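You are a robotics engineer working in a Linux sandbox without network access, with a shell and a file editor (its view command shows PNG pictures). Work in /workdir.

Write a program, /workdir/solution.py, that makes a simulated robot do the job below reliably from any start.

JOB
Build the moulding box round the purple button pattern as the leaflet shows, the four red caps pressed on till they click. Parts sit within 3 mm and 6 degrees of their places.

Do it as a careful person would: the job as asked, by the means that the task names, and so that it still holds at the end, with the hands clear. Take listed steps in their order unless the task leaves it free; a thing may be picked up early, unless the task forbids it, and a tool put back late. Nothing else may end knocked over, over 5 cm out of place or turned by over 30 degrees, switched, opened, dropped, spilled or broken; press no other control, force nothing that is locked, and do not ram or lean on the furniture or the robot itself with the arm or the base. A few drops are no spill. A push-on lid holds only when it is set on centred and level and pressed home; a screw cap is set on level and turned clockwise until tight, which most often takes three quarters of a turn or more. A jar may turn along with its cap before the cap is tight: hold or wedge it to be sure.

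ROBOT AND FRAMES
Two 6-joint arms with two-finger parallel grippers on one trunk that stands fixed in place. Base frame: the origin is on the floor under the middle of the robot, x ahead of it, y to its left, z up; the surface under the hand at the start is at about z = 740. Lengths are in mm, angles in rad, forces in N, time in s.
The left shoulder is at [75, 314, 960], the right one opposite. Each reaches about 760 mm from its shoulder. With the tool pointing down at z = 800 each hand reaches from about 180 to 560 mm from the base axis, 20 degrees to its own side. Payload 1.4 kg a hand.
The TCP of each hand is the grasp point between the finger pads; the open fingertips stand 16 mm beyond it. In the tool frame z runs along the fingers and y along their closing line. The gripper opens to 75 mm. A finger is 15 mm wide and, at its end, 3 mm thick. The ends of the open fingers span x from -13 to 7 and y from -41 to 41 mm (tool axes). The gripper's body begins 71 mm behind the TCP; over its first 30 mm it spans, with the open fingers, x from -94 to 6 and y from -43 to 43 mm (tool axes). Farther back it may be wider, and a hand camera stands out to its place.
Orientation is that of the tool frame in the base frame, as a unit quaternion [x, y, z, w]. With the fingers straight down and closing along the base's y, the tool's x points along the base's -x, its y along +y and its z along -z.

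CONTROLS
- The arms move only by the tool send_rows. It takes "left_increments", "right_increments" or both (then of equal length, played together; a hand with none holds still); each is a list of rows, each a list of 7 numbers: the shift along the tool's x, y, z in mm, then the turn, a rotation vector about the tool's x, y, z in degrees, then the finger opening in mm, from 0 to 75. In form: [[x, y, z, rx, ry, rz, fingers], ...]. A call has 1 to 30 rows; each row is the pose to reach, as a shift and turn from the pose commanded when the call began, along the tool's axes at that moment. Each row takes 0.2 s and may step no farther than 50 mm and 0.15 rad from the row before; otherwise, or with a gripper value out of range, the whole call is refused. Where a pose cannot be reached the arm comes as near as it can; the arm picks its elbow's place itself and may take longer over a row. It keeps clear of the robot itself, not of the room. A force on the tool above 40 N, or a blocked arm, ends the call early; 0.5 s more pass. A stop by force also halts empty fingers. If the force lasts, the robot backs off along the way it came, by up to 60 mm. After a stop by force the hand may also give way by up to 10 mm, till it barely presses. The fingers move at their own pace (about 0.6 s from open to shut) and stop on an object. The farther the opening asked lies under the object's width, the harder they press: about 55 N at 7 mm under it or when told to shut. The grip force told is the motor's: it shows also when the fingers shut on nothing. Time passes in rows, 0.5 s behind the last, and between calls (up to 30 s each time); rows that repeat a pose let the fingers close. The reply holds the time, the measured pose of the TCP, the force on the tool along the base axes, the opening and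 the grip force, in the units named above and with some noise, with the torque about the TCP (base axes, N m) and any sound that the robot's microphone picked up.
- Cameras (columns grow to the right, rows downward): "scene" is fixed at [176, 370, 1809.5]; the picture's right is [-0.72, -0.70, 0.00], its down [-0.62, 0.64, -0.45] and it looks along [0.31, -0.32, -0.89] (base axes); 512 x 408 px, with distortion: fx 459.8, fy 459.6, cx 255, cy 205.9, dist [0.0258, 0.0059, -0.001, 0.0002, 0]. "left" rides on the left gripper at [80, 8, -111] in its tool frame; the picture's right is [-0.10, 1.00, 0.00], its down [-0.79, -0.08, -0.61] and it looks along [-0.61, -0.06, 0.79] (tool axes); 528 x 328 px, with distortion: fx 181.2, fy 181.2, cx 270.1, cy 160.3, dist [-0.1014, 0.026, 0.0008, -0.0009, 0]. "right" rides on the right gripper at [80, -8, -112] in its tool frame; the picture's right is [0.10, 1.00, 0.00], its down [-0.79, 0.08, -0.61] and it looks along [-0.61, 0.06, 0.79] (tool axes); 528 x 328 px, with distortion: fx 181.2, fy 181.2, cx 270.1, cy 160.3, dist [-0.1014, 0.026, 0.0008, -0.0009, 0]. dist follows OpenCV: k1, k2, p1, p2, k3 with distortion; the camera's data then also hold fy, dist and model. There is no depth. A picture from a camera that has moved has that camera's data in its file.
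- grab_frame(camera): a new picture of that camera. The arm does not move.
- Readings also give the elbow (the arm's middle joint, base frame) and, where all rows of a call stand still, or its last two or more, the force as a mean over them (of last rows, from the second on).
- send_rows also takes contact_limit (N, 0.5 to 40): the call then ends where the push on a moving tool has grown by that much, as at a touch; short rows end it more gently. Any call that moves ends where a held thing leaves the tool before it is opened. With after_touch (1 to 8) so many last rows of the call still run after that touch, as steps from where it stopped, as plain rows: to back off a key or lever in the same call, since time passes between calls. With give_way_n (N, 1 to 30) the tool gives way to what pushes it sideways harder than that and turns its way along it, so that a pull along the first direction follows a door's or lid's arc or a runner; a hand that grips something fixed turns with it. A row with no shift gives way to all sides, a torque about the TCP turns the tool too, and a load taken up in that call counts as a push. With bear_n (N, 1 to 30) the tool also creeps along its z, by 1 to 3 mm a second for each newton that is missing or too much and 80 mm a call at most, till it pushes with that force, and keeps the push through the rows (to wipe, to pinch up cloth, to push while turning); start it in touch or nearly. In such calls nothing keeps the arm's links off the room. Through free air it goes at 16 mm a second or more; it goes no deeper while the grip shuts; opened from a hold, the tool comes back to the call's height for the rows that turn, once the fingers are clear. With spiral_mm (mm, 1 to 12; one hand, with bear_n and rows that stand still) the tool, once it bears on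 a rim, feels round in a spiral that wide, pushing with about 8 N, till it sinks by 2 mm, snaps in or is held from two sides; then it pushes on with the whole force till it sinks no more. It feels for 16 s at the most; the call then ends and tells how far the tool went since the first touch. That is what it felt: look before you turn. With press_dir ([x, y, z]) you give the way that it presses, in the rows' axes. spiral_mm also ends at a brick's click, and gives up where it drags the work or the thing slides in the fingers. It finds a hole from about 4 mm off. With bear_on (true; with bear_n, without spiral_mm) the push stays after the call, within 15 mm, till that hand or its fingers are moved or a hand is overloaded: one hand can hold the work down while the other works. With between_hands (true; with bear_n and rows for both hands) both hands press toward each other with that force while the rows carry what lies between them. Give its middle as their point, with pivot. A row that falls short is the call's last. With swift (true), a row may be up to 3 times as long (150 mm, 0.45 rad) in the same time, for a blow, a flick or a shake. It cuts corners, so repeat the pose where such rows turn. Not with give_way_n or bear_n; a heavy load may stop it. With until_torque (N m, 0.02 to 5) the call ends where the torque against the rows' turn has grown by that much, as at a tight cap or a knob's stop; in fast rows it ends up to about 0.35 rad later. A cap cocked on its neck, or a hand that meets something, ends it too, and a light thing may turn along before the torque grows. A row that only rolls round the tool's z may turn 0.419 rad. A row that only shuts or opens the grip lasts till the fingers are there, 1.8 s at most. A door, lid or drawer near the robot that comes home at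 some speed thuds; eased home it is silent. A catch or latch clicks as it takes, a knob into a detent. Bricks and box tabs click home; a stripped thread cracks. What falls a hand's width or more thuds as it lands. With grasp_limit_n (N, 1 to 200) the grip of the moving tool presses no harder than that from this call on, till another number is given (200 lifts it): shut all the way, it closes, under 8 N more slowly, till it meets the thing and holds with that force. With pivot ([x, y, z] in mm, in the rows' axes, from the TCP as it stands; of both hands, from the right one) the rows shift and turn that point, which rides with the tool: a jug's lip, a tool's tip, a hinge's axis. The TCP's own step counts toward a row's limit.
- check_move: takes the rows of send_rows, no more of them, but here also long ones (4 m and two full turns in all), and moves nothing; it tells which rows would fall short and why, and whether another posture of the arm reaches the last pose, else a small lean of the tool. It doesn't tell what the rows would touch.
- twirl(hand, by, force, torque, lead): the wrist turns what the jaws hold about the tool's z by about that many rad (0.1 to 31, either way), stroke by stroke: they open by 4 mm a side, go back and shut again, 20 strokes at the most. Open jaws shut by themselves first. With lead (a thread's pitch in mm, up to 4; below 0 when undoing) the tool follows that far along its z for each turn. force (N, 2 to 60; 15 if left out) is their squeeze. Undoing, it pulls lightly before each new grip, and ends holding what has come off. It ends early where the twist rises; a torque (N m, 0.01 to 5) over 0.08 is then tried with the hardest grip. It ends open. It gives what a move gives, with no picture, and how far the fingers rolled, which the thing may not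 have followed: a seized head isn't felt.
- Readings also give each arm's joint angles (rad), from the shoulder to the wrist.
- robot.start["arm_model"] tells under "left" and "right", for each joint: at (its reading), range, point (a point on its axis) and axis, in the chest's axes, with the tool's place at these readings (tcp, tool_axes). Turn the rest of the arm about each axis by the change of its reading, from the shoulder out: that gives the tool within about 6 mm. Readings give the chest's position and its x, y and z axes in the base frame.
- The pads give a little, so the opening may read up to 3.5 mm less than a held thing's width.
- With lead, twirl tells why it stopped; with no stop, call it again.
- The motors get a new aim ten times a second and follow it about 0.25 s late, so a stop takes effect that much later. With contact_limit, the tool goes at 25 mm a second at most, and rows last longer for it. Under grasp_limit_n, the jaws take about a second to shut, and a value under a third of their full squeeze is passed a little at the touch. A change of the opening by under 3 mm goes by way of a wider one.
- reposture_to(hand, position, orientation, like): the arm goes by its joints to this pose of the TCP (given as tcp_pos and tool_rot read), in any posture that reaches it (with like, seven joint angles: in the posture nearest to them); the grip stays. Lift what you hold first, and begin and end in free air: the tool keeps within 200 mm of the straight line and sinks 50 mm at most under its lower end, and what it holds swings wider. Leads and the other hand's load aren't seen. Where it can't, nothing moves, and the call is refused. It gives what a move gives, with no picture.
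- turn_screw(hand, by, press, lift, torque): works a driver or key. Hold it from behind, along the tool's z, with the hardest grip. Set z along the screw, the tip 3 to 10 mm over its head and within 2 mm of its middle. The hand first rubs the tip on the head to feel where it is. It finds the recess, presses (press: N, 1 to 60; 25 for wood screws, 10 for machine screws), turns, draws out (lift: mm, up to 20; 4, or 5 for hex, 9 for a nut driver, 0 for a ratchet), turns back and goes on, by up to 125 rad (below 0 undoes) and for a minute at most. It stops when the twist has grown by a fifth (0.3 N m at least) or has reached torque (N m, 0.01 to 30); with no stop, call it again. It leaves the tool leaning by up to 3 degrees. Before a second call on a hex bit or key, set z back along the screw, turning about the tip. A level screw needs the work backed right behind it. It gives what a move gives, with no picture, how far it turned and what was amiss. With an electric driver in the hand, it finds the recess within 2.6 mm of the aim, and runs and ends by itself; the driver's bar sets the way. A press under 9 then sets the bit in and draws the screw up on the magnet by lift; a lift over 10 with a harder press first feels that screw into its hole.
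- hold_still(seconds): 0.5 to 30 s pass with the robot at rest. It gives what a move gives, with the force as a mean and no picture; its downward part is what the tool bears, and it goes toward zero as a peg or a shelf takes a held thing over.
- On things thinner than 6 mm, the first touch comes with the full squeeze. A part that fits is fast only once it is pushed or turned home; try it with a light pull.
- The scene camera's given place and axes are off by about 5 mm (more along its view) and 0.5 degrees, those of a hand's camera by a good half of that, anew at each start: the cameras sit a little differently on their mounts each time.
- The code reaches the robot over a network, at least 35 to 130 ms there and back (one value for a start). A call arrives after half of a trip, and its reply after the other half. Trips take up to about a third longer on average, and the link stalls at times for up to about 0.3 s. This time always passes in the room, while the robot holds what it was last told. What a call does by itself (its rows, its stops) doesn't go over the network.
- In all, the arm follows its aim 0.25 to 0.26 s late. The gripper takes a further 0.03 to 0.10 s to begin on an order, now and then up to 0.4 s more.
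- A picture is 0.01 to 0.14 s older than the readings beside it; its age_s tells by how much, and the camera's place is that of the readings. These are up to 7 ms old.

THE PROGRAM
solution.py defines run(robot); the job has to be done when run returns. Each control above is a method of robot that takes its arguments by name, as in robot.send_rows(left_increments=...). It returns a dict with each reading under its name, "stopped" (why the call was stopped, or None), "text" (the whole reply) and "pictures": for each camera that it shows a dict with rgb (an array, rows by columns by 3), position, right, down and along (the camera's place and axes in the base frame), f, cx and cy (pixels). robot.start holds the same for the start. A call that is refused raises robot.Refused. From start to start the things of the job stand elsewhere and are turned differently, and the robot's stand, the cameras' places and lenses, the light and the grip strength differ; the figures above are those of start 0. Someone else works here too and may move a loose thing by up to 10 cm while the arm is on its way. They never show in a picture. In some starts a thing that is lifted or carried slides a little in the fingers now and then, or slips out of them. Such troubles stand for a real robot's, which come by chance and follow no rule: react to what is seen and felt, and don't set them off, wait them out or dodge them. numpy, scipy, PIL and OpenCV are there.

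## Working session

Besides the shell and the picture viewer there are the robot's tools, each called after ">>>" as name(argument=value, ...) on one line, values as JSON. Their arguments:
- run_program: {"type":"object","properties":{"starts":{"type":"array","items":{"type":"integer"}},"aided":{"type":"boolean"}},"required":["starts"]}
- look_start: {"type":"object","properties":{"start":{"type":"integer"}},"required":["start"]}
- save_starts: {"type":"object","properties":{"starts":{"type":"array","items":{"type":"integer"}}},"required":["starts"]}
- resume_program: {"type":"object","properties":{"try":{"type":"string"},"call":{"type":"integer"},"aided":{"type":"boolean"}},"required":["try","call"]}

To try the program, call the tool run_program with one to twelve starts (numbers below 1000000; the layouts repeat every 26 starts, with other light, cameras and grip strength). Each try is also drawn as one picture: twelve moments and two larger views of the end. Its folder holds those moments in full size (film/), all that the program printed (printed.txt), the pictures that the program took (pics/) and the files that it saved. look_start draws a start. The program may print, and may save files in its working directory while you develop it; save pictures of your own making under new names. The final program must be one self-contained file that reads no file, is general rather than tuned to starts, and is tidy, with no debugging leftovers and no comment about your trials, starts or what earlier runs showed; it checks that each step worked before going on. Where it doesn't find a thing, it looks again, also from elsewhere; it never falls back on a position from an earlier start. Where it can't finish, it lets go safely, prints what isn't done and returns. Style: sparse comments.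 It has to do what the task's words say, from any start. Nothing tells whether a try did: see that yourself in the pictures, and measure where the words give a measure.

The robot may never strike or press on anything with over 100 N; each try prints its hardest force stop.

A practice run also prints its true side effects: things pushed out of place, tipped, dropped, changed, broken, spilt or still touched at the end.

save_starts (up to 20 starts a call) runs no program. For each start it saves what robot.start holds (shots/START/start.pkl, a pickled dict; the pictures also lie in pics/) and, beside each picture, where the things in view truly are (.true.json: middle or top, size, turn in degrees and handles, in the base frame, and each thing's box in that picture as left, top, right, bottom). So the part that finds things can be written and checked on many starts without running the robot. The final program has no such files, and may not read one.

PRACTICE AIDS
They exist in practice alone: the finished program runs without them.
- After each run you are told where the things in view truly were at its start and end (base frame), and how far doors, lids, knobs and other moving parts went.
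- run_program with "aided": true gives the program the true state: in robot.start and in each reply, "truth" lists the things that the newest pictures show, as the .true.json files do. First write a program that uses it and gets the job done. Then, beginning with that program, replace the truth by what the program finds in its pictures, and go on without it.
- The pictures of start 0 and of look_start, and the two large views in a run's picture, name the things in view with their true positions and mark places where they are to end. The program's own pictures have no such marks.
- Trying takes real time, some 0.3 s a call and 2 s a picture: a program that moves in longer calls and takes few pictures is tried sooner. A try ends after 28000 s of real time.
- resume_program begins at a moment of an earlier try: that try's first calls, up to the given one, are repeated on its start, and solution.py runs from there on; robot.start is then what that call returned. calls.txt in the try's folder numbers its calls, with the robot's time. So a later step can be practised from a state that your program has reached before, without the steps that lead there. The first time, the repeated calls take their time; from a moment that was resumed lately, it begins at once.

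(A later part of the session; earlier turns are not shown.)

```bash
cd /workdir; cat src/5_bench.py
```

```text
# ---------------------------------------------------------------- the bench

class Part:
    def __init__(self, kind, pose=None):
        self.kind, self.pose, self.seat, self.relief = kind, pose, None, 0.0

    @property
    def middle(self):
        return apply(self.pose, self.kind.middle)

    def body(self, marked=False):
        return Body(self.kind.shape, self.pose, marked)


def varied(kind, pose, nudges):
    """The pose nudged about the part's middle in several ways."""
    motions = np.tile(np.eye(4), (len(nudges), 1, 1))
    middle = apply(pose, kind.middle)
    motions[:, :3, :3] = Rotation.from_rotvec(nudges[:, 3:]).as_matrix()
    motions[:, :3, 3] = middle + nudges[:, :3] - motions[:, :3, :3] @ middle
    return motions @ pose


def dropped(kind, poses, ground):
    poses = poses.copy()
    poses[..., 2, 3] += ground.lift(placed(poses, kind.points))
    return poses


def settled(kind, pose, ground):
    """The pose in which the part comes to rest if it may tip but not slide."""
    a = np.arange(16) * math.pi / 8
    tips = np.vstack([np.zeros(6), np.c_[np.zeros((16, 3)), np.cos(a), np.sin(a), 0 * a]])
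    for degrees in (5, 2, 0.7):
        for _ in range(9):
            options = dropped(kind, varied(kind, pose, tips * math.radians(degrees)), ground)
            best = np.argmin(options[:, 2, :3] @ kind.middle + options[:, 2, 3] + 0.01 * tips.any(1))
            pose = options[best]
            if best == 0:
                break
    up = pose[:3, np.abs(pose[2, :3]).argmax()]
    if angle(up, Z * up[2]) < 1.3:
        pose = dropped(kind, varied(kind, pose, np.r_[0, 0, 0, rotvec(swing(up, Z * up[2]))][None])[0], ground)
    return pose


def racked(kind, pose):
    """The pose squared up in the rack that the part stands in; None if it stands in none."""
    for x, spin in itertools.product(sum(RACKS.values(), ()), kind.spins) if kind.name in RACKS else ():
        rack = frame((x, np.clip(pose[1, 3], RACK_Y - 70, RACK_Y + 70), 0), turn(Z, 90)) @ spin
        if norm(gap(pose, rack)[:3]) < 5 and norm(gap(pose, rack)[3:]) < 0.2:
            return rack
    return None


def find_base(picture):
    """A rough frame of the base in the robot's, from the colours of the plate, the racked walls and the board."""
    light, board = picture.features[..., 0], picture.coloured("board")
    blue = np.clip((np.median(picture.warm) - picture.warm - 0.25) * 3, 0, 1)
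    white = np.clip((light - cv2.GaussianBlur(light, (0, 0), 25)) * 4, -1, 1)
    around = [(x, y, 0) for x in range(-180, 120, 30) for y in range(-350, 351, 50) if abs(x) > 100 or abs(y) > 110]
    clues = [(blue, 3.0, [(x, RACK_Y + y, 38) for x in sum(RACKS.values(), ()) for y in range(-40, 41, 16)]),
             (white, 1.0, [(x, y, PLATE) for x in range(-75, 76, 25) for y in range(-90, 91, 30)]),
             (-white, 0.7, [(x, y, 55) for x, y in POSTS]), (board, 1.0, around)]
    places = np.array(list(itertools.product(range(360, 760, 10), range(-300, 301, 10), [BENCH_LEVEL])))
    images = [cv2.GaussianBlur(image, (0, 0), 2) for image, _, _ in clues]
    options = []
    for degrees in range(-24, 25, 6):
        score = np.full(len(places), -abs(degrees) / 200)
        for image, (_, weight, points) in zip(images, clues):
            uv = picture.pixels(places[:, None] + np.array(points) @ turn(Z, degrees).T)
            score += weight * (sample(image, uv) * picture.inside(uv)).mean(1)
        options.append((score.max(), degrees, score.argmax()))
    _, degrees, best = max(options)
    return frame(places[best], turn(Z, degrees))


class Bench:
    """What is known of the things on the bench."""

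    def __init__(self):
        counts = {"pattern": 1, "cone": 2, "cap": 4, "bridge": 1, "pin": 1}
        self.parts = [Part(KINDS[name]) for name, count in counts.items() for _ in range(count)]
        self.parts += [Part(KINDS[name], frame((x, RACK_Y, 0), turn(Z, 90))) for name in RACKS for x in RACKS[name]]
        self.fixture = Ground([Body(BOARD), Body(BASE)])

    def standing(self, *skip):
        return [part for part in self.parts if part.pose is not None and part not in skip]

    def bodies(self, *skip):
        return [Body(BOARD), Body(BASE)] + [part.body() for part in self.standing(*skip)]

    def ground(self, *skip):
        return Ground([part.body() for part in self.standing(*skip)], self.fixture)

    def register(self, picture, spread, base_only=False):
        """Fit the picture's camera to the board and the base."""
        bodies = self.bodies()
        bodies[0].marked, bodies[1].marked = not base_only, True
        doubt = 180 * math.sqrt(spread[3:, 3:].trace() + spread[:3, :3].trace() / max(picture.pose[2, 3], 150) ** 2)
        doubt *= picture.focal[0] / 180
        searches = (WIDE, NARROW) if doubt > 6 else (NARROW,) if doubt > 2.5 else ()
        return Fit([(picture, bodies, picture.robot)], picture.pose[:3, 3], spread, (4, 3, 2)[not searches:], searches)

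    def white_balance(self, picture, before):
        """Gains that give the board its known colour, if enough of it shows."""
        uv = picture.grid(16).reshape(-1, 2)
        _, body, stuff, _ = cast(picture.pose[:3, 3], picture.rays(uv), self.bodies() + picture.robot)
        seen = sample(picture.raw, uv)[(body >= 0) & (stuff == STUFF.index("board"))]
        seen = seen[(seen.max(1) < 250) & (seen.min(1) > 25)]
        if len(seen) < 25:
            return before
        gains = np.array(COLOURS["board"]) / np.median(seen / seen.sum(1, keepdims=True), axis=0)
        return gains / gains.mean()

    def patches(self, part, place, pictures):
        others = self.bodies(part)
        return [Patch(p, part.kind, place, others) for p in pictures if p.inside(p.pixels(place), -10)]

    def shows(self, picture, part):
        """Shares of the part's silhouette in which the picture has its colour, and has not."""
        return sum((patch.tally(part.pose) for patch in self.patches(part, part.middle, [picture])), np.zeros(2))

    def blobs(self, picture, kind):
        """Pixels in the middle of spots of a part's colour that nothing known accounts for."""
        bodies = self.bodies() + picture.robot
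        mask = np.uint8(picture.coloured(kind.colour))
        if kind.colour == "grey":
            stuff, light = picture.stuff(bodies), picture.features[..., 0]
            dark = np.uint8(light < cv2.medianBlur(np.uint8(light * 36), 51) / 36 - 0.12)
            board, table = (cv2.erode(np.uint8(stuff == STUFF.index(s)), np.ones((7, 7))) for s in ("board", "table"))
            mask = cv2.morphologyEx(mask & (board | table & dark), cv2.MORPH_OPEN, np.ones((3, 3)))
        _, labels, stats, _ = cv2.connectedComponentsWithStats(mask)
        for label in 1 + np.argsort(-stats[1:, 4])[:40]:
            uv = RNG.permutation(np.argwhere(labels == label))[:50, ::-1].astype(float)
            eye, rays = picture.pose[:3, 3], picture.rays(uv)
            depth, body, stuff, _ = cast(eye, rays, bodies)
            new = (body >= 0) & ~np.isin(stuff, [STUFF.index(s) for s in (kind.colour, "paper", "finger")])
            if new.mean() > 0.3:
                behind = np.median(eye + rays[new] * depth[new, None], axis=0)
                area = stats[label, 4] * new.mean() / np.linalg.norm(picture.slopes(behind), 2) ** 2
                if area > 0.2 * kind.radius ** 2 and behind[0] < 300 and abs(behind[1]) < 600:
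                    yield uv[new].mean(0), min(max(behind[2], 0), PLATE)

    def guess(self, part, picture, uv, level, pictures):
        """The resting pose near a spot that best matches the silhouettes in all pictures."""
        kind, ground = part.kind, self.ground(part)
        options = []
        for rest in kind.rests:
            height = -((kind.points - kind.middle) @ rest[2]).min()
            place = picture.on_level(uv, level + height)
            patches = self.patches(part, place, pictures)
            spins = [0] if kind.round and abs(rest[2, 2]) > 0.9 else range(0, 360 if kind.round else 180, 15)
            poses = np.array([frame(place, turn(Z, a) @ rest) @ frame(-kind.middle) for a in spins])
            for rounds in range(7):
                poses = dropped(kind, poses, ground)
                poses = poses[np.argsort(-sum(patch.scores(poses) for patch in patches))[:3]]
                if rounds in (2, 4):
                    poses = np.array([settled(kind, pose, ground) for pose in poses])
                sigma = np.array([1, 1, 0, 0, 0, 0.7 / kind.radius]) * kind.radius / 3 * 0.6 ** rounds
                poses = np.vstack([varied(kind, pose, np.vstack([np.zeros(6), RNG.normal(size=(14, 6)) * sigma]))
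                                   for pose in poses])
            pose = settled(kind, poses[0], ground)
            tallies = np.array([patch.tally(pose) for patch in patches])
            score = sum(patch.scores(pose[None])[0] for patch in patches) * (1.08 if rest[2, 2] > 0.9 else 1)
            if tallies[:, 0].max() > 0.2 and tallies[:, 0].sum() > 2.5 * tallies[:, 1].sum():
                options.append((score, len(options), pose))
        return max(options)[2] if options else None

    def discover(self, pictures):
        """Look in these pictures for the parts whose places aren't known."""
        for picture, kind in itertools.product(pictures, KINDS.values()):
            missing = [part for part in self.parts if part.kind is kind and part.pose is None]
            for uv, level in self.blobs(picture, kind) if missing else ():
                pose = self.guess(missing[0], picture, uv, level, pictures)
                if pose is not None:
                    part = missing.pop(0)
                    part.pose, part.relief = pose, 0.0
                    note('found', kind.name, part.middle, angle(pose[:3, 2], Z))  #dbg
                    if not missing:
                        break

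    def measure(self, part, pictures, spread, searches=()):
        """Fit the part's edges; its pose is taken over if they agree."""
        views = [(p, [part.body(True)], self.bodies(part) + p.robot) for p in pictures]
        fit = Fit(views, part.middle, spread, (4, 3, 2), searches)
        if fit.quality > 0.5:
            part.pose = fit.motion @ part.pose
        return fit

    def measure_resting(self, part, pictures, doubt):
        """Fit a loose part in a pose in which it can rest, and tell how well its edges agree."""
        searches, rack = (WIDE, NARROW)[doubt < 3:], racked(part.kind, part.pose)
        if rack is not None:
            part.pose = rack
            return self.measure(part, pictures, spread_of((0.8, 1.5 * doubt, 0.3), (0.3, 1, 0.6)), searches).quality
        fit = self.measure(part, pictures, spread_of((doubt, doubt, 0.6), (2, 2, 2 * doubt)), searches)
        rest = settled(part.kind, part.pose, self.ground(part))
        if fit.quality > 0.5 and angle(rest[:3, 2], part.pose[:3, 2]) < 5 and abs(rest[2, 3] - part.pose[2, 3]) < 3:
            part.pose, level = rest, np.abs(rest[2, :3]).max() > 0.9999
            fit = self.measure(part, pictures, spread_of((2, 2, 0.15 if level else 0.6), (0.3, 0.3, 3) if level else 2))
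        return fit.quality

    def read_relief(self, part, picture):
        """Turn the pattern end for end if its relief says so."""
        if part.kind.name == "pattern" and part.pose[2, 2] > 0.8:
            part.relief += relief_evidence(picture, part.pose)
            note('relief', part.relief)  #dbg
            if part.relief < 0:
                part.pose, part.relief = part.pose @ frame(R=turn(Z, 180)), -part.relief

    def locate(self, part, pictures, doubt=5.0):
        """Measure a part that lies within some millimetres of where it is thought to. False if it doesn't show there."""
        before, results = part.pose, [(0.6, 0, None)]
        while len(results) < 4 and max(results)[0] < 0.8:
            part.pose = before
            results.append((self.measure_resting(part, pictures, doubt), len(results), part.pose))
            note('locate', part.kind.name, results[-1][0], deg(gap(part.pose, before)), part.middle, angle(part.pose[:3, 2], Z))  #dbg
        pose = max(results)[2]
        part.pose = before if pose is None else pose
        if pose is not None:
            self.read_relief(part, pictures[-1])
        return pose is not None

    def review(self, picture):
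        """Check the loose parts against a new picture, and look in it for those that have been moved."""
        for part in self.standing():
            if part.seat is None:
                pro, con = self.shows(picture, part)
                if con > 0.4 and con > 2 * pro:
                    note('gone', part.kind.name, part.middle, pro, con)  #dbg
                    part.pose = None
        self.discover([picture])
```

```bash
cd /workdir; cat src/6_arm.py src/7_cell.py
```

```text
# ---------------------------------------------------------------- the arms

FLEX = np.array([0, 1.1, 1.1, 7, 7, 7]) / 1000
GIVE = 1 / np.array([80, 80, 80, 10, 10, 10]) + FLEX
LINK = Shape([box((-50, 50), (-55, 55), (-45, 300), "finger", marked=False)])
WRIST = Shape([box((-110, 10), (-50, 50), (-290, -170), "finger", marked=False)] + HAND_CAMERA)


class Calibration:
    """Kalman filter for where an arm's camera truly is at given joint readings."""

    def __init__(self, kin, stand, lens):
        self.kin, self.stand, self.lens = kin, stand, lens
        self.offset, self.sag, self.local = np.zeros(6), FLEX.copy(), np.zeros(6)
        self.play = np.array([-3, -2, -0.5, -1, -2, -1]) / 1000
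        self.drift = spread_of(0.5, 0.1).diagonal()
        joints = np.r_[[10, 15, 20, 45, 25, 40], FLEX * 300, [0.8] * 6] / 1000
        self.spread = np.diag(np.r_[spread_of(10, 0.8).diagonal(), spread_of(3, 0.3).diagonal(), joints ** 2, self.drift])
        self.seen_at = np.zeros(6)

    @property
    def usual(self):
        """The joints' errors under a usual load."""
        return self.offset + self.sag * [0, 7.5, 4.2, 0.4, 0, 0]

    def memory(self, q):
        return math.exp(-norm(q - self.seen_at) ** 2 / 0.3 ** 2)

    def angles(self, q, way):
        return q + self.offset + self.sag * self.kin.loads(q) + self.play * way

    def camera(self, q, way):
        return nudged(self.stand @ self.kin.pose(self.angles(q, way)) @ self.lens, self.local * self.memory(q))

    def expect(self, q, way):
        """The camera's pose with its covariance, as the prior for a new picture."""
        keep = self.memory(q)
        self.local, self.seen_at = self.local * keep, q
        self.spread[-6:] *= keep
        self.spread[:, -6:] *= keep
        self.spread[-6:, -6:] += np.diag(self.drift) * (1.04 - keep ** 2)
        self.spread[:6, :6] += spread_of((0.08, 0.08, 0), (0, 0, 0.005))
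        pose = self.camera(q, way)
        T, points, axes = self.kin.chain(self.angles(q, way))
        T, points, axes = self.stand @ T, apply(self.stand, points), axes @ self.stand[:3, :3].T
        J = np.vstack([np.cross(axes, pose[:3, 3] - points).T, axes.T])
        rigid = [np.block([[np.eye(3), skew(at - pose[:3, 3])], [np.zeros((3, 3)), np.eye(3)]])
                 for at in (points[0], T[:3, 3])]
        self.design = np.hstack([rigid[0], rigid[1] @ twice(T[:3, :3]), J, J * self.kin.loads(q), J * way, np.eye(6)])
        return pose, self.design @ self.spread @ self.design.T

    def update(self, nudge, spread):
        prior = self.design @ self.spread @ self.design.T
        gain = np.linalg.solve(prior, self.design @ self.spread).T
        self.spread -= gain @ (prior - spread) @ gain.T
        stand, lens, offset, sag, play, local = (gain @ nudge).reshape(6, 6)
        self.stand = pivoted(apply(self.stand, self.kin.base), stand) @ self.stand
        self.lens = pivoted(np.zeros(3), lens) @ self.lens
        self.offset, self.sag = self.offset + offset, self.sag + sag
        self.play, self.local = self.play + play, self.local + local


class Trouble(Exception):
    pass


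class Dropped(Exception):
    pass


class Arm:
    """One arm, moved joint by joint with its friction allowed for. Poses are true ones, in the base's frame."""

    def __init__(self, robot, side):
        self.robot, self.side, self.reply = robot, side, robot.start
        self.kin = Kinematics(robot.start["arm_model"][side], robot.start["chest position"])
        self.q = self.kin.joints_of(robot.start, side)
        self.command, self.synced, self.way = self.q.copy(), False, np.zeros(6)
        self.lags = np.array([[-7, -9, -19, -21, -17, -15], [7, 14, 13, 21, 17, 15]]) / 1000
        self.kicks = np.array([[-3, -5, -1, -15, -10, -6], [3, 5, 1, 15, 10, 6]]) / 1000
        self.width, self.snapped, self.barred = 75.0, False, []
        self.read_mount = inverse(self.kin.pose(self.q)) @ Picture(robot.start["pictures"][side]).read
        self.mount, self.mount_spread = self.read_mount.copy(), spread_of(3, 0.3)
        self.calibration = Calibration(self.kin, np.eye(4), self.read_mount.copy())
        self.balance = np.ones(3)
        self.held, self.in_hand, self.anchor, self.held_width = None, None, None, 0.0

    @property
    def opening(self):
        return self.reply[self.side + "_width"]

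    def tool(self, q=None):
        return self.calibration.camera(self.q if q is None else q, self.way) @ inverse(self.mount)

    def rough_joints(self, poses, least_bend=0.0):
        c = self.calibration
        return self.kin.solve(inverse(c.stand) @ poses @ self.mount @ inverse(c.lens), least_bend) - c.usual

    def joints(self, pose):
        """The readings at which the tool has this pose, or comes nearest to it."""
        q, c = self.rough_joints(pose, 0.2), self.calibration
        for _ in range(2):
            error = gap(self.tool(q), c.stand @ self.kin.pose(q + c.usual) @ c.lens @ inverse(self.mount))
            q = self.rough_joints(nudged(pose, -error), 0.2)
        return np.clip(q, self.kin.low + 0.05, self.kin.high - 0.05)

    def bodies(self, links=False):
        """The hand as its own camera sees it, or the whole arm."""
        tool = self.tool()
        bodies = [Body(hand_shape(round(2 * self.opening)), tool)]
        if self.held:
            bodies.append(Body(self.held.kind.shape, tool @ self.in_hand))
        if links:
            joints = apply(self.calibration.stand, self.kin.chain(self.q)[1])
            bodies += [Body(LINK, frame(a, swing(Z, b - a))) for a, b in zip(joints[1:3], joints[2:4])]
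            bodies.append(Body(WRIST, tool))
        return bodies

    def points(self, width=None):
        points = hand_points(round(max(self.opening, self.width) if width is None else width))[0]
        return np.vstack([points, apply(self.in_hand, self.held.kind.points)]) if self.held else points

    def lag(self, way, q=None):
        """How far the command must lead joints that go up (1) or down (-1), or hold still (0)."""
        load = self.kin.loads(self.q if q is None else q)[1]
        band = self.lags + np.outer([-0.0033, 0.0018], np.eye(6)[1]) * load
        return band.mean(0) + way * (band[1] - band[0]) / 2

    def take(self, reply):
        before, self.reply, self.q = self.q, reply, self.kin.joints_of(reply, self.side)
        self.way = np.clip(self.way + (self.q - before) / 0.003, -1, 1)
        self.listen(reply)

    def listen(self, reply):
        self.snapped |= any(line.startswith("heard") and "snap" in line for line in reply["text"].splitlines())
        return reply

    def repose(self, q):
        """Go to a posture by its absolute pose, which also makes the commanded pose known."""
        T = self.kin.pose(q)
        try:
            self.take(self.robot.reposture_to(hand=self.side, position=T[:3, 3].tolist(), like=np.insert(q, 2, 0).tolist(),
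                                              orientation=Rotation.from_matrix(T[:3, :3]).as_quat().tolist()))
        except self.robot.Refused:
            return
        self.command, self.synced = (self.q.copy(), False) if self.reply["stopped"] else (q, True)

    def send(self, commands, width=None, gently=False):
        """Play joint commands as rows. False if the robot cut them short."""
        self.width = self.width if width is None else float(np.clip(width, 0, 75))
        rows, done = [], True
        for a, b in zip([self.command, *commands], commands):
            step = gap(self.kin.pose(b), self.kin.pose(a))
            count = max(math.ceil(max(norm(step[:3]) / 44, norm(step[3:]) / 0.13)), 1)
            rows += list(np.linspace(a, b, count + 1)[1:])
        while rows and done:
            start, batch, rows = inverse(self.kin.pose(self.command)), rows[:30], rows[30:]
            steps = [start @ self.kin.pose(q) for q in batch]
            increments = [[*T[:3, 3].tolist(), *np.degrees(rotvec(T[:3, :3])).tolist(), self.width] for T in steps]
            self.take(self.robot.send_rows(**{self.side + "_increments": increments}, **({"give_way_n": 30} if gently else {})))
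            done = not self.reply["stopped"] and "out of reach" not in self.reply["text"]
            self.command, self.synced = (batch[-1], self.synced) if done else (self.q.copy(), False)
        if not done:
            self.repose(self.q + self.lag(0))
        if self.held and self.opening < 2:
            raise Dropped
        return done

    def follow(self, path, width=None, gently=False, rest=False):
        """Move along joint angles, each command leading by the friction of the way that its joint goes."""
        at, way, run, commands = self.q.copy(), np.zeros(6), np.zeros(6), []
        for q in path:
            step = q - at
            moving = (np.abs(step) > 0.003) | (step * way > 0)
            run = np.where(step * way > 0, run, 0) + np.abs(step) * moving
            at, way = np.where(moving, q, at), np.where(moving, np.sign(step), way)
            commands.append(at + self.lag(way, at))
        done = self.send(commands + commands[-1:] + [at + self.lag(0, at)] * rest, width, gently)
        self.way = np.where(way != 0, way, self.way)
        if done and not rest:
            self.learn(way * (run > 0.015), 0.25)
        return done

    def rest(self, width=None):
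        """Take the drive out of the joints, so that nothing springs when the fingers open or shut."""
        self.send([self.q + self.lag(0)], gently=True)
        if width is not None:
            self.send([self.command], width)

    def kick(self, change):
        """Move joints by a few milliradians with short pulses past their friction."""
        q, wanted = self.q, np.abs(change) > 0.0008
        row, gain = (change > 0).astype(int), np.array([0.9, 0.8, 0.8, 0.55, 0.45, 0.5])
        pulse = np.where(wanted, q + self.lag(np.sign(change)) + self.kicks[row, range(6)] + change / gain, q + self.lag(0))
        lead = [np.r_[pulse[:3], (q + self.lag(0))[3:]]] * int(wanted[:3].any())
        self.send(lead + [pulse, q + change + self.lag(0)], gently=True)
        short = np.clip((change - (self.q - q)) / gain, -0.006, 0.006)
        self.kicks[row, range(6)] += 0.25 * short * (wanted & (np.abs(change) < 0.012))
        note('kick', change * 1000, (self.q - q) * 1000)  #dbg

    def slopes(self, point):
        """How a point on the tool shifts, and the tool turns, with each joint."""
        stand = self.calibration.stand
        _, points, axes = self.kin.chain(self.calibration.angles(self.q, self.way))
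        axes = axes @ stand[:3, :3].T
        return np.vstack([np.cross(axes, apply(self.tool(), point) - apply(stand, points)).T, axes.T])

    def errors(self, goal, point, tolerance, above=None):
        """How far the tool is from a pose in shares of the tolerance, and how each joint changes that.

        With above, the tool is to wait that much higher, where the shoulder alone can bring it to the pose.
        """
        J, error = self.slopes(point), gap(goal @ frame(point), self.tool() @ frame(point))
        scale = np.diag(1 / tolerance)
        if above is not None:
            arc = J[:, 1] / J[2, 1]
            error, scale = error + arc * above, scale @ (np.eye(6) - np.outer(arc - np.eye(6)[2], np.eye(6)[2]))
        return scale @ error, scale @ J

    def settle(self, goal, point, tolerance, above=None, tries=8):
        """Bring the tool within the tolerance of a pose, with the wrist alone where that will do."""
        for _ in range(tries):
            error, J = self.errors(goal, point, tolerance, above)
            note('settle', error * tolerance * [1, 1, 1, 57, 57, 57])  #dbg
            if np.abs(error).max() < 1:
                return True
            for joints in ([3, 4, 5], [2, 3, 4, 5], [1, 3, 4, 5], [0, 3, 4, 5], [1, 2, 3, 4, 5], range(6)):
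                change, some = np.zeros(6), J[:, joints]
                change[joints] = np.linalg.solve(some.T @ some + np.eye(len(joints)) / 0.06 ** 2, some.T @ error)
                if np.abs(error - J @ change).max() < 0.7:
                    break
            if np.abs(change).max() > 0.022:
                self.follow([self.q + change * share for share in (0.6, 1)], gently=True, rest=True)
            else:
                self.kick(change)
        return False

    def plunge(self, point, depth):
        """Let a point on the tool down by the shoulder alone, so that the other joints keep their aim."""
        step = np.eye(6)[1] * -depth / self.slopes(point)[2, 1]
        self.follow([self.q + step * share for share in (0.3, 0.55, 0.8, 1)], gently=True)

    def wiggle(self, point, drive):
        """Bear down by the shoulder while the wrist shakes off its friction, so that a chamfer can guide the part."""
        base = self.q + self.lag(np.eye(6)[1]) + np.eye(6)[1] * -drive / self.slopes(point)[2, 1]
        swing = np.array([0, 0, 0, 44, 35, 27]) / 1000
        signs = [(1, 1, 1), (-1, 1, -1), (-1, -1, 1), (1, -1, -1), (1, 1, -1), (1, -1, 1), (-1, -1, -1), (-1, 1, 1), (0, 0, 0)]
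        self.send([base + swing * np.r_[0, 0, 0, s] for s in signs], gently=True)

    def lower(self, goal, beyond=0.0, pace=4.0):
        """Go straight down to a pose, and aim some millimetres beyond it."""
        heights = np.arange(-beyond, self.tool()[2, 3] - goal[2, 3] - pace / 2, pace)[::-1]
        return self.follow([self.joints(shifted(goal, h * Z)) for h in heights if h > -beyond] +
                           [self.joints(shifted(goal, -beyond * Z))], gently=True)

    def press(self, point, forces):
        """Push down at a point on the tool with these forces in turn."""
        q, give = self.q, GIVE * (self.slopes(point)[2] / -1000)
        push = [q + self.lag(np.sign(give) * np.minimum(np.abs(give) * force / 0.02, 1)) + give * force for force in forces]
        self.send(push + push[-1:])
        note('press', forces[-1], (self.q - q) * 1000, self.reply[self.side + '_contact_force'])  #dbg

    def learn(self, way, gain):
        excess = np.clip(self.command - self.q - self.lag(way), -0.012, 0.012)
        self.lags[(way > 0).astype(int), range(6)] += gain * excess * (way != 0)

    def column(self, pose, rise):
        """Joint angles from a pose straight up, in growing steps."""
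        count = math.ceil(math.sqrt(rise / 1.6))
        return [self.joints(shifted(pose, rise * (k / count) ** 1.6 * Z)) for k in range(1, count + 1)]

    def travel(self, goal, ground, width=None):
        """Go straight up, across at a height that clears everything, and straight down."""
        ends, points = (self.tool(), goal), self.points()
        if width is not None:
            points = np.vstack([points, self.points(width)])
        floors = [apply(T, points)[:, 2].min() for T in ends]
        sweep = np.linalg.norm(apply(ends[0], points) - apply(ends[1], points), axis=1).max()
        options = []
        for level in np.arange(max(min(floors), 90) if sweep > 90 else min(floors), max(*floors, 220) + 13, 12):
            rises = [max(level - floor, 0) for floor in floors]
            a, b = (self.joints(shifted(T, rise * Z)) for T, rise in zip(ends, rises))
            across = np.linspace(a, b, 2 + int(sweep / 20))
            room = ground.clearance(placed(np.array([self.tool(q) for q in across]), points)).min()
            options.append((-room + level / 100, rises, a, b))
            if room >= min(4 + sweep / 4, 22):
                options = options[-1:]
                break
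        _, rises, a, b = min(options, key=lambda option: option[0])
        count = math.ceil(max(sweep / 32, np.abs(b - a).max() / 0.08, 1))
        across = [a + (b - a) * (1 - math.cos(math.pi * k / count)) / 2 for k in range(1, count + 1)]
        down = self.column(goal, rises[1])[::-1][1:] + [self.joints(goal)]
        up = self.column(ends[0], rises[0])
        if not self.synced:
            if up:
                self.follow(up)
            self.repose(a + self.lag(0))
            up = []
        return self.follow(up + across + down, width)

    def shoot(self):
        picture = Picture(self.listen(self.robot.grab_frame(camera=self.side))["pictures"][self.side], self.balance)
        self.q = self.kin.refine(self.q, picture.read @ inverse(self.read_mount))
        return picture

    def fit_fingers(self, picture, bodies):
        """Refine where the camera sits on the hand from the fingers' outline."""
        tool = self.tool()
        R, doubtful = twice(tool[:3, :3]), self.mount_spread[0, 0] > 1
        fingers, picture.robot = Body(picture.robot[0].shape, tool, True), []
        fit = Fit([(picture, [fingers], bodies)], tool[:3, 3], R @ self.mount_spread @ R.T, (4, 3, 2),
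                  (NARROW,) * int(doubtful))
        if fit.quality > 0.6 and fit.count > 40:
            self.mount, self.mount_spread = inverse(fit.motion @ tool) @ picture.pose, R.T @ fit.spread @ R
        picture.robot = self.bodies()


# ---------------------------------------------------------------- looking round

class Cell:
    """The robot at its bench."""

    SURVEY = {"left": [(-20, 40), (30, 245), (-150, 130), (-120, 310)],
              "right": [(-20, -40), (70, -290), (-150, -120), (-130, -330)]}

    def __init__(self, robot):
        self.robot, self.bench = robot, Bench()
        self.arms = [Arm(robot, side) for side in SIDES]
        self.scene_pose, self.scene_balance = None, np.ones(3)

    def other(self, arm):
        return self.arms[arm is self.arms[0]]

    def home(self, arm):
        """A posture beside the bench, out of the other arm's and the scene camera's way."""
        sign = 1 if arm.side == "left" else -1
        return arm.kin.solve(frame((215, sign * 520, 975), tool_down(sign * 35)))

    def park(self, arm):
        if norm(arm.q - self.home(arm)) > 0.15:
            arm.travel(arm.tool(self.home(arm)), self.bench.ground())
        arm.synced = False  # a stop of the other arm would reset this one's command too

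    def move(self, arm, pose, width=None):
        self.park(self.other(arm))
        return arm.travel(pose, self.bench.ground(), width)

    def overview(self):
        """A picture from the scene camera, fitted to the bench."""
        picture = Picture(self.robot.grab_frame(camera="scene")["pictures"]["scene"], self.scene_balance)
        if self.scene_pose is not None:
            picture.pose = self.scene_pose
            picture.robot = [body for arm in self.arms for body in arm.bodies(True)]
        return picture

    def orient(self):
        """Find the base in the scene camera's picture, else in the hands'."""
        for arm in self.arms:
            arm.follow(np.linspace(arm.q, self.home(arm), 10)[1:])
            arm.repose(self.home(arm))
        scene = self.overview()
        for picture in itertools.chain([scene], map(self.glance, self.arms)):
            picture.pose = inverse(find_base(picture)) @ picture.read
            swivel = np.r_[np.cross(Z, picture.pose[:3, 3]), Z] * 0.05
            spread = spread_of((10, 10, 6), 0.5 if picture is scene else 4) + np.outer(swivel, swivel)
            fit = self.bench.register(picture, spread)
            if fit.quality > 0.45:
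                picture.pose = inverse(fit.motion) @ picture.pose
                break
        else:
            raise Trouble("the base was not found")
        stand = picture.pose @ inverse(picture.read)
        for arm in self.arms:
            arm.calibration.stand = stand.copy()
        self.scene_pose = scene.pose = stand @ scene.read
        self.scene_balance = self.bench.white_balance(scene, self.scene_balance)

    def glance(self, arm):
        """A hand camera's picture of the bench from high up, before anything is known."""
        sign = 1 if arm.side == "left" else -1
        arm.follow(np.linspace(arm.q, arm.kin.solve(frame((400, sign * 190, 1030), tool_down(-sign * 15, 30))), 16)[1:])
        return arm.shoot()

    def look(self, arm, base_only=False, touching=False):
        """A picture from the hand, fitted to the bench. With the hand free it also improves the arm's calibration."""
        picture = arm.shoot()
        picture.pose, spread = arm.calibration.expect(arm.q, arm.way)
        picture.robot = arm.bodies()
        fit = self.bench.register(picture, spread + touching * spread_of(1.2, 0.5), base_only)
        picture.fitted = fit.quality > 0.55 and fit.count > 30
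        if not picture.fitted:
            note('  unfitted', fit.quality, fit.count)  #dbg
            fit = self.bench.register(picture, spread + spread_of(4, 1.5))
            picture.fitted = fit.quality > 0.65 and fit.count > 50
            arm.calibration.spread[-6:, -6:] += spread_of(4, 1.5) * (picture.fitted and not touching)
        if picture.fitted:
            correction = inverse(fit.motion)
            if not touching:
                arm.calibration.update(gap(correction @ picture.pose, picture.pose), fit.spread)
            picture.pose, picture.robot = correction @ picture.pose, [body.moved(correction) for body in picture.robot]
            arm.balance = self.bench.white_balance(picture, arm.balance)
            picture.rebalance(arm.balance)
        picture.tool = picture.pose @ inverse(arm.mount)
        note('look', arm.side, 'q', fit.quality, fit.count, deg(fit.nudge), 'sd', deg(np.sqrt(fit.spread.diagonal()))); keep(picture, arm, self.bench)  #dbg
        return picture

    def vantage(self, arm, target, distance, *skip):
        """A pose from which the hand's camera sees the target past the fingers."""
        ground, shoulder = self.bench.ground(), apply(arm.calibration.stand, arm.kin.base)
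        choices = np.array(list(itertools.product(range(-60, 61, 20), range(-10, 51, 10), (1, 1.25, 1.6))))
        sight = unit([-0.33, 0, 0.94])
        poses = np.array([frame(target, tool_down(heading(target - shoulder) + off, lean))
                          @ frame(-arm.mount[:3, 3] - sight * distance * far) for off, lean, far in choices])
        slack = arm.kin.slack(arm.rough_joints(poses))
        points = placed(poses, arm.points())
        room = ground.clearance(points).min(1)
        cost = np.abs(choices - [0, 10, 1]) @ [0.01, 0.02, 2] + np.maximum(0.3 - slack, 0) * 10 + (24 - room) / 4
        cost += 100 * ((slack < 0.12) | (room < 12) | (apply(inverse(arm.calibration.stand), points)[..., 0].min(1) < 120))
        eyes = (poses @ arm.mount)[:, :3, 3]
        line = target + (eyes - target)[:, None] * np.linspace(0.05, 0.6, 40)[:, None]
        cost += 5 * (self.bench.ground(*skip).clearance(line).min(1) < 2)
        return poses[cost.argmin()] if cost.min() < 100 else None

    def view(self, arm, target, distance, *skip, width=None):
        """A fitted picture of a place, or None."""
        pose = self.vantage(arm, np.array(target, float), distance, *skip)
        if pose is None:
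            return None
        self.move(arm, pose, width)
        picture = self.look(arm)
        return picture if picture.fitted else None

    def survey(self):
        """Calibrate both arms and find the loose parts."""
        pictures = []
        for arm in self.arms:
            for target, width in zip(self.SURVEY[arm.side], (75, 40, 8, 24)):
                picture = self.view(arm, (*target, 10), 300, width=width)
                if picture:
                    arm.fit_fingers(picture, self.bench.bodies())
                    pictures.append(picture)
        self.park(self.arms[1])
        self.bench.discover(pictures + [self.overview()])

    def views(self, place=None):
        """Pictures of a place, then of the whole bench from above and from ever nearer."""
        for arm in sorted(self.arms, key=lambda a: norm(apply(a.calibration.stand, a.kin.base) - place)) if place is not None else ():
            yield self.view(arm, np.r_[place[:2] + RNG.normal(size=2) * 8, 10], 200, width=75)
        for arm in self.arms:
            self.park(arm)
        yield self.overview()
        for distance, arm in itertools.product((280, 220, 180), self.arms):
            for target in self.SURVEY[arm.side]:
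                yield self.view(arm, np.r_[target + RNG.normal(size=2) * 40, 10], distance, width=75)

    def search(self, part, place=None):
        """Look for a missing part until it shows."""
        for picture in filter(None, self.views(place)):
            self.bench.discover([picture])
            if part.pose is not None:
                return
```

```bash
cd /workdir; cat src/8_plan.py src/x_log.py
```

```text
# ---------------------------------------------------------------- planning

BULK = np.array([(0, 0, 0), (-94, 0, -65), (95, 0, -100), (-41, -85, -166), (-41, 85, -166), (-125, 0, -166)], float)
CHEST = (885, 930), (183, 130)  # at two heights, how far ahead of the robot's middle the hand must stay


def rocked(tools, pivots, ways):
    """Each tool pose raised, turned across and about its closing line and twisted, in each way: ways x poses."""
    closing = tools[..., :3, 1]
    rises, rolls, pitches, twists = (np.reshape(column, (-1,) + (1,) * closing.ndim) for column in np.transpose(ways))
    vectors = np.radians(rolls * unit(np.cross(Z, closing)) + pitches * closing)
    R = Rotation.from_rotvec((twists * Z + 0 * closing).reshape(-1, 3), True) * Rotation.from_rotvec(vectors.reshape(-1, 3))
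    R = R.as_matrix().reshape(vectors.shape + (3,))
    motions = np.zeros(vectors.shape[:-1] + (4, 4))
    motions[..., :3, :3], motions[..., 3, 3] = R, 1
    motions[..., :3, 3] = pivots - (R @ pivots[..., None])[..., 0] + rises * Z
    return motions @ tools


def reach_cost(arm, tools, rise, leniency=0.0, fussy=0.3):
    """What speaks against these tool poses and those just above them; infinite out of reach."""
    cost = np.full(tools.shape[:-2], np.inf)
    usable = (tools[..., 2, 2] < -0.3) & (np.abs(tools[..., 2, 1]) < 0.45)
    low = tools[usable]
    high = low.copy()
    high[:, 2, 3] += np.broadcast_to(rise, usable.shape)[usable]
    q = arm.rough_joints(low)
    slack = np.minimum(arm.kin.slack(q), arm.kin.slack(arm.rough_joints(high)) + 0.02) + leniency
    cost[usable] = np.where(slack > 0.08, (np.maximum(0.22 - slack, 0) / 0.07) ** 2, np.inf) + 3 * (1 + low[:, 2, 2])
    cost[usable] += fussy * (np.maximum(1.15 - q[:, 2], 0) / 0.25) ** 2
    bulk = placed(inverse(arm.calibration.stand) @ low, BULK)
    ahead = (bulk[..., 0] - np.interp(bulk[..., 2], *CHEST)).min(1)
    cost[usable] += np.where(ahead > 0, np.maximum(15 - ahead, 0) / 6, np.inf)
    for pose, penalty in arm.barred:
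        near = np.linalg.norm(placed(low, BULK) - apply(pose, BULK), axis=-1).max(1) < 45
        cost[usable] += np.where(near, penalty, 0)
    return cost


def tightness(room):
    return np.where(room > 0, 2.5 * np.exp(-np.abs(room) / 1.5), np.inf)


def room_cost(arm, tools, opening, ground, leniency=0.0):
    points, needed = hand_points(round(opening))
    points = placed(tools, points)
    near_robot = (apply(inverse(arm.calibration.stand), points)[..., 0] < 130) & (points[..., 2] < 50)
    return tightness((np.where(near_robot, -9, ground.clearance(points)) - needed).min(-1) + leniency)


def sight_line(arm):
    return PINCH + (arm.mount[:3, 3] - PINCH) * np.linspace(0.15, 0.75, 12)[:, None]


def sight_cost(arm, tools, ground):
    """What speaks against poses at which something stands between the camera and the fingertips."""
    return 3 * np.clip(1 - ground.clearance(placed(tools, sight_line(arm))).min(-1) / 8, 0, 1.5)


def cheapest(arm, tools, cost, openings, ground, leniency=0.0):
    """Of several tool poses for each grasp (ways x grasps), the best one that has room, and its cost."""
    tools, cost = tools.reshape(-1, len(openings), 4, 4), cost.reshape(-1, len(openings))
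    finite = np.isfinite(cost)
    tried = finite & (cost.argsort(0).argsort(0) < 2000 // max(finite.any(0).sum(), 1) + 3)
    total = np.full(cost.shape, np.inf)
    for opening in np.unique(openings):
        some = tried & (openings == opening)
        total[some] = cost[some] + room_cost(arm, tools[some], opening, ground, leniency)
    total[tried] += sight_cost(arm, tools[tried], ground)
    return tools[total.argmin(0), np.arange(len(openings))], total.min(0)


def takings(arm, part, ground, twists=(0,)):
    """For each grasp, the tool pose that takes the part where it lies, and the cost.

    With a twist the jaws, wide open, stand across the part at that angle and turn it as they shut.
    """
    kind = part.kind
    grasps, widths, costs = kind.grasps
    tools = (part.pose @ kind.spins[:None if kind.round else 1])[:, None] @ grasps
    ways = np.array(list(itertools.product([0], [0] if kind.round else np.linspace(-1, 1, 9) * kind.rock, [0], twists)))
    tools = rocked(tools, tools[..., :3, :3] @ PINCH + tools[..., :3, 3], ways)
    aslant = 3 * (ways[:, 1] / kind.rock) ** 2 + np.abs(ways) @ [0, 1 / 8, 0, 1 / 15]
    cost = reach_cost(arm, tools, 25) + aslant[:, None, None] + 4 * tools[..., 2, 1] ** 2 + costs
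    if any(twists):
        return cheapest(arm, tools, cost, 0 * widths + 75, Ground([part.body()], ground))
    return cheapest(arm, tools, cost, widths + 7, ground)


def seatings(arm, kind, seat, grasps, widths, ground, leniency=0.0):
    """For each grasp, the tool pose at which the part is let go in its seat, and the cost."""
    ways, costs = kind.lets * [1.0, 1, 1, 0], kind.lets[:, 3, None, None]
    ways[:, 0] += np.abs(kind.points[:, 1]).max() * np.sin(np.radians(np.hypot(ways[:, 1], ways[:, 2])))
    tools = rocked((seat @ kind.spins)[:, None] @ grasps, seat[:3, 3], ways)
    cost = reach_cost(arm, tools, (kind.entry + 5 - kind.lets[:, 0])[:, None, None], leniency / 30, 1.0)
    return cheapest(arm, tools, 1.5 * cost + costs, widths + 4, ground, leniency)


def set_downs(kind, ground):
    """Poses in which a part can be left to wait, their costs, and for each the poses that it then counts as."""
    spots = np.array(list(itertools.product(range(-170, 101, 15), range(-340, 341, 15), [0])))
    around = np.array([turn(Z, a) @ X * r for a in range(0, 360, 12) for r in np.linspace(0, kind.radius + 12, 9)])
    near, far = (ground.height.ravel()[ground.cells(spots[:, None] + around * s)] for s in (1, 1 + 45 / kind.radius))
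    taken = (np.abs(near) > 0.5).mean(1)
    free, crowding, chosen = taken == taken.min(), (far > 10).mean(1) + 20 * taken, []
    for i in np.argsort(crowding + RNG.random(len(spots)) / 50):
        if free[i] and all(norm(spots[i] - spots[k]) > 55 for k in chosen):
            chosen.append(i)
    flat = Ground([Body(Shape([box((-99, 99), (-99, 99), (TABLE, 0), "board")]))])
    rests = [(np.eye(4), {"pin": 4, "short wall": 2, "notched wall": 2}.get(kind.name, 0))]
    if kind.round:
        rests.append((settled(kind, frame(R=turn(Y, 90)) @ frame(-kind.middle), flat), 2))
    if kind.round and kind.name != "pin":
        rests += [(dropped(kind, frame(R=turn(Y, tilt)), flat), 1.5) for tilt in (-14, 14)]
    options = []
    for i in chosen[:20]:
        upright = len(options) + np.arange(24)
        for (pose, cost), yaw in itertools.product(rests, range(0, 360, 15)):
            alike = upright if kind.round and pose[2, 2] > 0.9 else np.full(24, len(options))
            options.append((frame(spots[i], turn(Z, yaw)) @ pose, cost + 6 * crowding[i], alike))
    for x, y in itertools.product(sum(RACKS.values(), ()), range(RACK_Y - 60, RACK_Y + 61, 15)):
        pose = frame((x, y, 0), turn(Z, 90))
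        if kind.name in RACKS and ground.lift(apply(pose, kind.points * [1.1, 0, 1])) < 0.5:
            options.append((pose, abs(y - RACK_Y) / 60, np.full(24, len(options))))
    return tuple(map(np.array, zip(*options)))


class Route:
    """The cheapest way to bring a part to its seat, with set-downs for a new grasp or the other arm if need be.

    With no seat, any set-down that keeps clear of the given points will do.
    """

    HOP = 6.0

    def __init__(self, arms, part, ground, seat=None, keep_clear=np.zeros((0, 3))):
        self.arms, self.part, self.kind, self.ground = arms, part, part.kind, ground
        self.seat, self.keep_clear = seat, keep_clear
        grasps, widths, _ = self.kind.grasps
        self.direct = np.array([np.inf * widths if seat is None else seatings(arm, self.kind, seat, grasps, widths, ground)[1]
                                for arm in arms])

    def stops(self):
        """The set-down poses, the cost of going on from each, and the cost of going on with each arm and grasp."""
        kind, (grasps, widths, grip_costs) = self.kind, self.kind.grasps
        poses, base, alike = set_downs(kind, self.ground)
        table = np.full((len(self.arms), len(poses), len(grasps)), np.inf)
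        hands = [hand_points(round(width + 7)) for width in widths]
        for up in np.unique(poses[:, 2].round(3), axis=0):
            floor = tightness(np.array([(points @ (up @ g)[:3] + up @ g[:, 3] - needed).min()
                                        for g, (points, needed) in zip(grasps, hands)]))
            rows, columns = np.flatnonzero((poses[:, 2].round(3) == up).all(1)), np.flatnonzero(np.isfinite(floor))
            for k, arm in enumerate(self.arms):
                table[k][np.ix_(rows, columns)] = reach_cost(arm, poses[rows, None] @ grasps[columns], 25) + floor[columns]
        if self.seat is None:
            clear = [(kind.shape.clearance(apply(inverse(pose), self.keep_clear), 9) > 7).all() for pose in poses]
            onward = np.where(clear, base, np.inf)
            return poses, onward, (table + onward[:, None]).min(1)
        holding = self.direct
        for _ in range(3):
            onward = (table + (holding + grip_costs)[:, None]).min((0, 2))[alike].min(1) + base + self.HOP
            holding = np.minimum(self.direct, (table + onward[:, None]).min(1))
        return poses, onward, holding

    def first_grasp(self, ground=None):
        """(cost, arm, tool pose, index of the grasp) with which to begin."""
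        tools, costs = map(np.array, zip(*[takings(arm, self.part, ground or self.ground) for arm in self.arms]))
        if self.kind.name == "bridge" and (costs + self.direct).min() > 5:
            for k, arm in enumerate(self.arms):
                others, twisted = takings(arm, self.part, ground or self.ground, (-40, -20, 20, 40))
                tools[k][twisted < costs[k]], costs[k] = others[twisted < costs[k]], np.minimum(costs[k], twisted)
        total = costs + self.direct
        if total.min() > costs.min() + self.HOP + 2:
            total = costs + self.stops[2]
        k, grasp = np.unravel_index(total.argmin(), total.shape)
        return total[k, grasp], self.arms[k], tools[k, grasp], grasp

    def release(self, arm, grasp, width):
        """(tool pose, whether that is the seat) for the part as it is held; None if there is no place for it."""
        best = (np.inf, None, False)
        if self.seat is not None:
            tools, costs = seatings(arm, self.kind, self.seat, grasp[None], np.array([width]), self.ground, 1.0)
            best = (costs[0], tools[0], True)
        if best[0] > self.HOP + 4:
            poses, onward, _ = self.stops
            tools = poses @ grasp
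            cost = reach_cost(arm, tools, 25, 0.03) + onward
            some = np.argsort(cost)[:300]
            cost = cost[some] + room_cost(arm, tools[some], width + 7, self.ground, 1.0)
            if cost.min() < best[0] - 2:
                best = (cost.min(), tools[some[cost.argmin()]], False)
        return best[1:] if np.isfinite(best[0]) else None


def next_route(arms, bench, parts, seat):
    """The route to take next toward filling the seat: that of one of the parts, or of another that is in its way."""
    options = []
    for part in parts:
        route = Route(arms, part, bench.ground(part), seat)
        options.append((route.first_grasp()[0], len(options), route))
    for _, _, route in options[:] if min(options)[0] > 9 else ():
        part = route.part
        near = [p for p in bench.standing(part) if p.seat is None and norm(p.middle - part.middle) < 130 + p.kind.radius]
        near = sorted(near, key=lambda p: norm(p.middle - part.middle) - p.kind.radius)[:4]
        for group in [*itertools.combinations(near, 1), *itertools.combinations(near[:3], 2)]:
            if Route.HOP * len(group) + 2 > min(options)[0]:
                break
            cost, arm, tool, grasp = route.first_grasp(bench.ground(part, *group))
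            if cost + Route.HOP * len(group) < min(options)[0]:
                hand = apply(tool, np.vstack([hand_points(round(part.kind.grasps[1][grasp] + 10))[0], sight_line(arm)]))
                for other in group:
                    aside = Route(arms, other, bench.ground(other), None, hand)
                    options.append((cost + Route.HOP * len(group) + aside.first_grasp()[0] / 2, len(options), aside))
    return min(options)[2] if np.isfinite(min(options)[0]) else None


import pickle, time, traceback
np.set_printoptions(precision=2, suppress=True, linewidth=220)
class Tap:
    """Development only: records every call."""
    def __init__(self, robot):
        self.inner, self.start, self.Refused, self.log, self.calls = robot, robot.start, robot.Refused, [('start', {}, robot.start)], 0
        self.file = open('trace.txt', 'w'); self.t = 0; self.truth = robot.start.get('truth'); self.kept = {}
    def __getattr__(self, name):
        if name.startswith('__'): raise AttributeError(name)
        def call(**kw):
            r = getattr(self.inner, name)(**kw); self.log.append((name, kw, r)); self.calls += 1
            self.t = r.get('time_s', self.t)
            if name == 'grab_frame': self.truth = r.get('truth')
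            extra = [l for l in r['text'].split('\n') if not l.startswith(('left_', 'right_', 'left joints', 'right joints', 'time_s', 'chest', 'truth', 'stops so far')) and name != 'grab_frame']
            if extra: note('TEXT', ' | '.join(extra)[:400])
            return r
        return call
    def __reduce__(self): return (str, ('tap',))
TAP = None
def note(*a):
    if TAP: print(f'[{TAP.calls} {TAP.t:.0f}s]', *[f'{x:.2f}' if isinstance(x, float) else x for x in a], file=TAP.file, flush=True)
def keep(picture, arm, bench):
    if TAP: TAP.kept[TAP.calls] = dict(pose=picture.pose, side=arm and arm.side, tool=arm and picture.pose @ inverse(arm.mount), opening=arm and arm.opening, q=arm and arm.q, balance=arm and arm.balance,
        held=arm and arm.held and (arm.held.kind.name, arm.in_hand), parts=[(p.kind.name, p.pose, p.seat is not None) for p in bench.parts])
def logged(f):
    def run(robot):
        global TAP
        TAP = Tap(robot)
        try: f(TAP)
        except BaseException:
            note(traceback.format_exc()); print(traceback.format_exc()[-600:])
        finally:
            pickle.dump((TAP.log, TAP.kept), open('log.pkl', 'wb')); print('cpu', round(time.process_time()), 'calls', TAP.calls)
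    return run
def deg(v): return np.asarray(v) * [1, 1, 1, 57.3, 57.3, 57.3]
def _kind(name): return KINDS[name]
class _P(pickle.Pickler):
    def persistent_id(self, o): return 'robot' if isinstance(o, Tap) else ('kind', o.name) if isinstance(o, Kind) else ('cls', o.__name__) if isinstance(o, type) and globals().get(o.__name__) is o else None
class _U(pickle.Unpickler):
    def persistent_load(self, i): return TAP if i == 'robot' else KINDS[i[1]] if i[0] == 'kind' else globals()[i[1]]
def checkpoint(job):
    fixture, job.bench.fixture = job.bench.fixture, None; k = sum(p.seat is not None for p in job.bench.parts)
    with open(f'state_{k}_{TAP.calls}.pkl', 'wb') as f: _P(f).dump(job)
    job.bench.fixture = fixture
def restore(path):
    job = _U(open(path, 'rb')).load(); job.bench.fixture = Ground([Body(BOARD), Body(BASE)])
    if TAP: TAP.calls = int(path.split('_')[-1][:-4]); open(f'first_{TAP.calls}', 'w')
    return job
```

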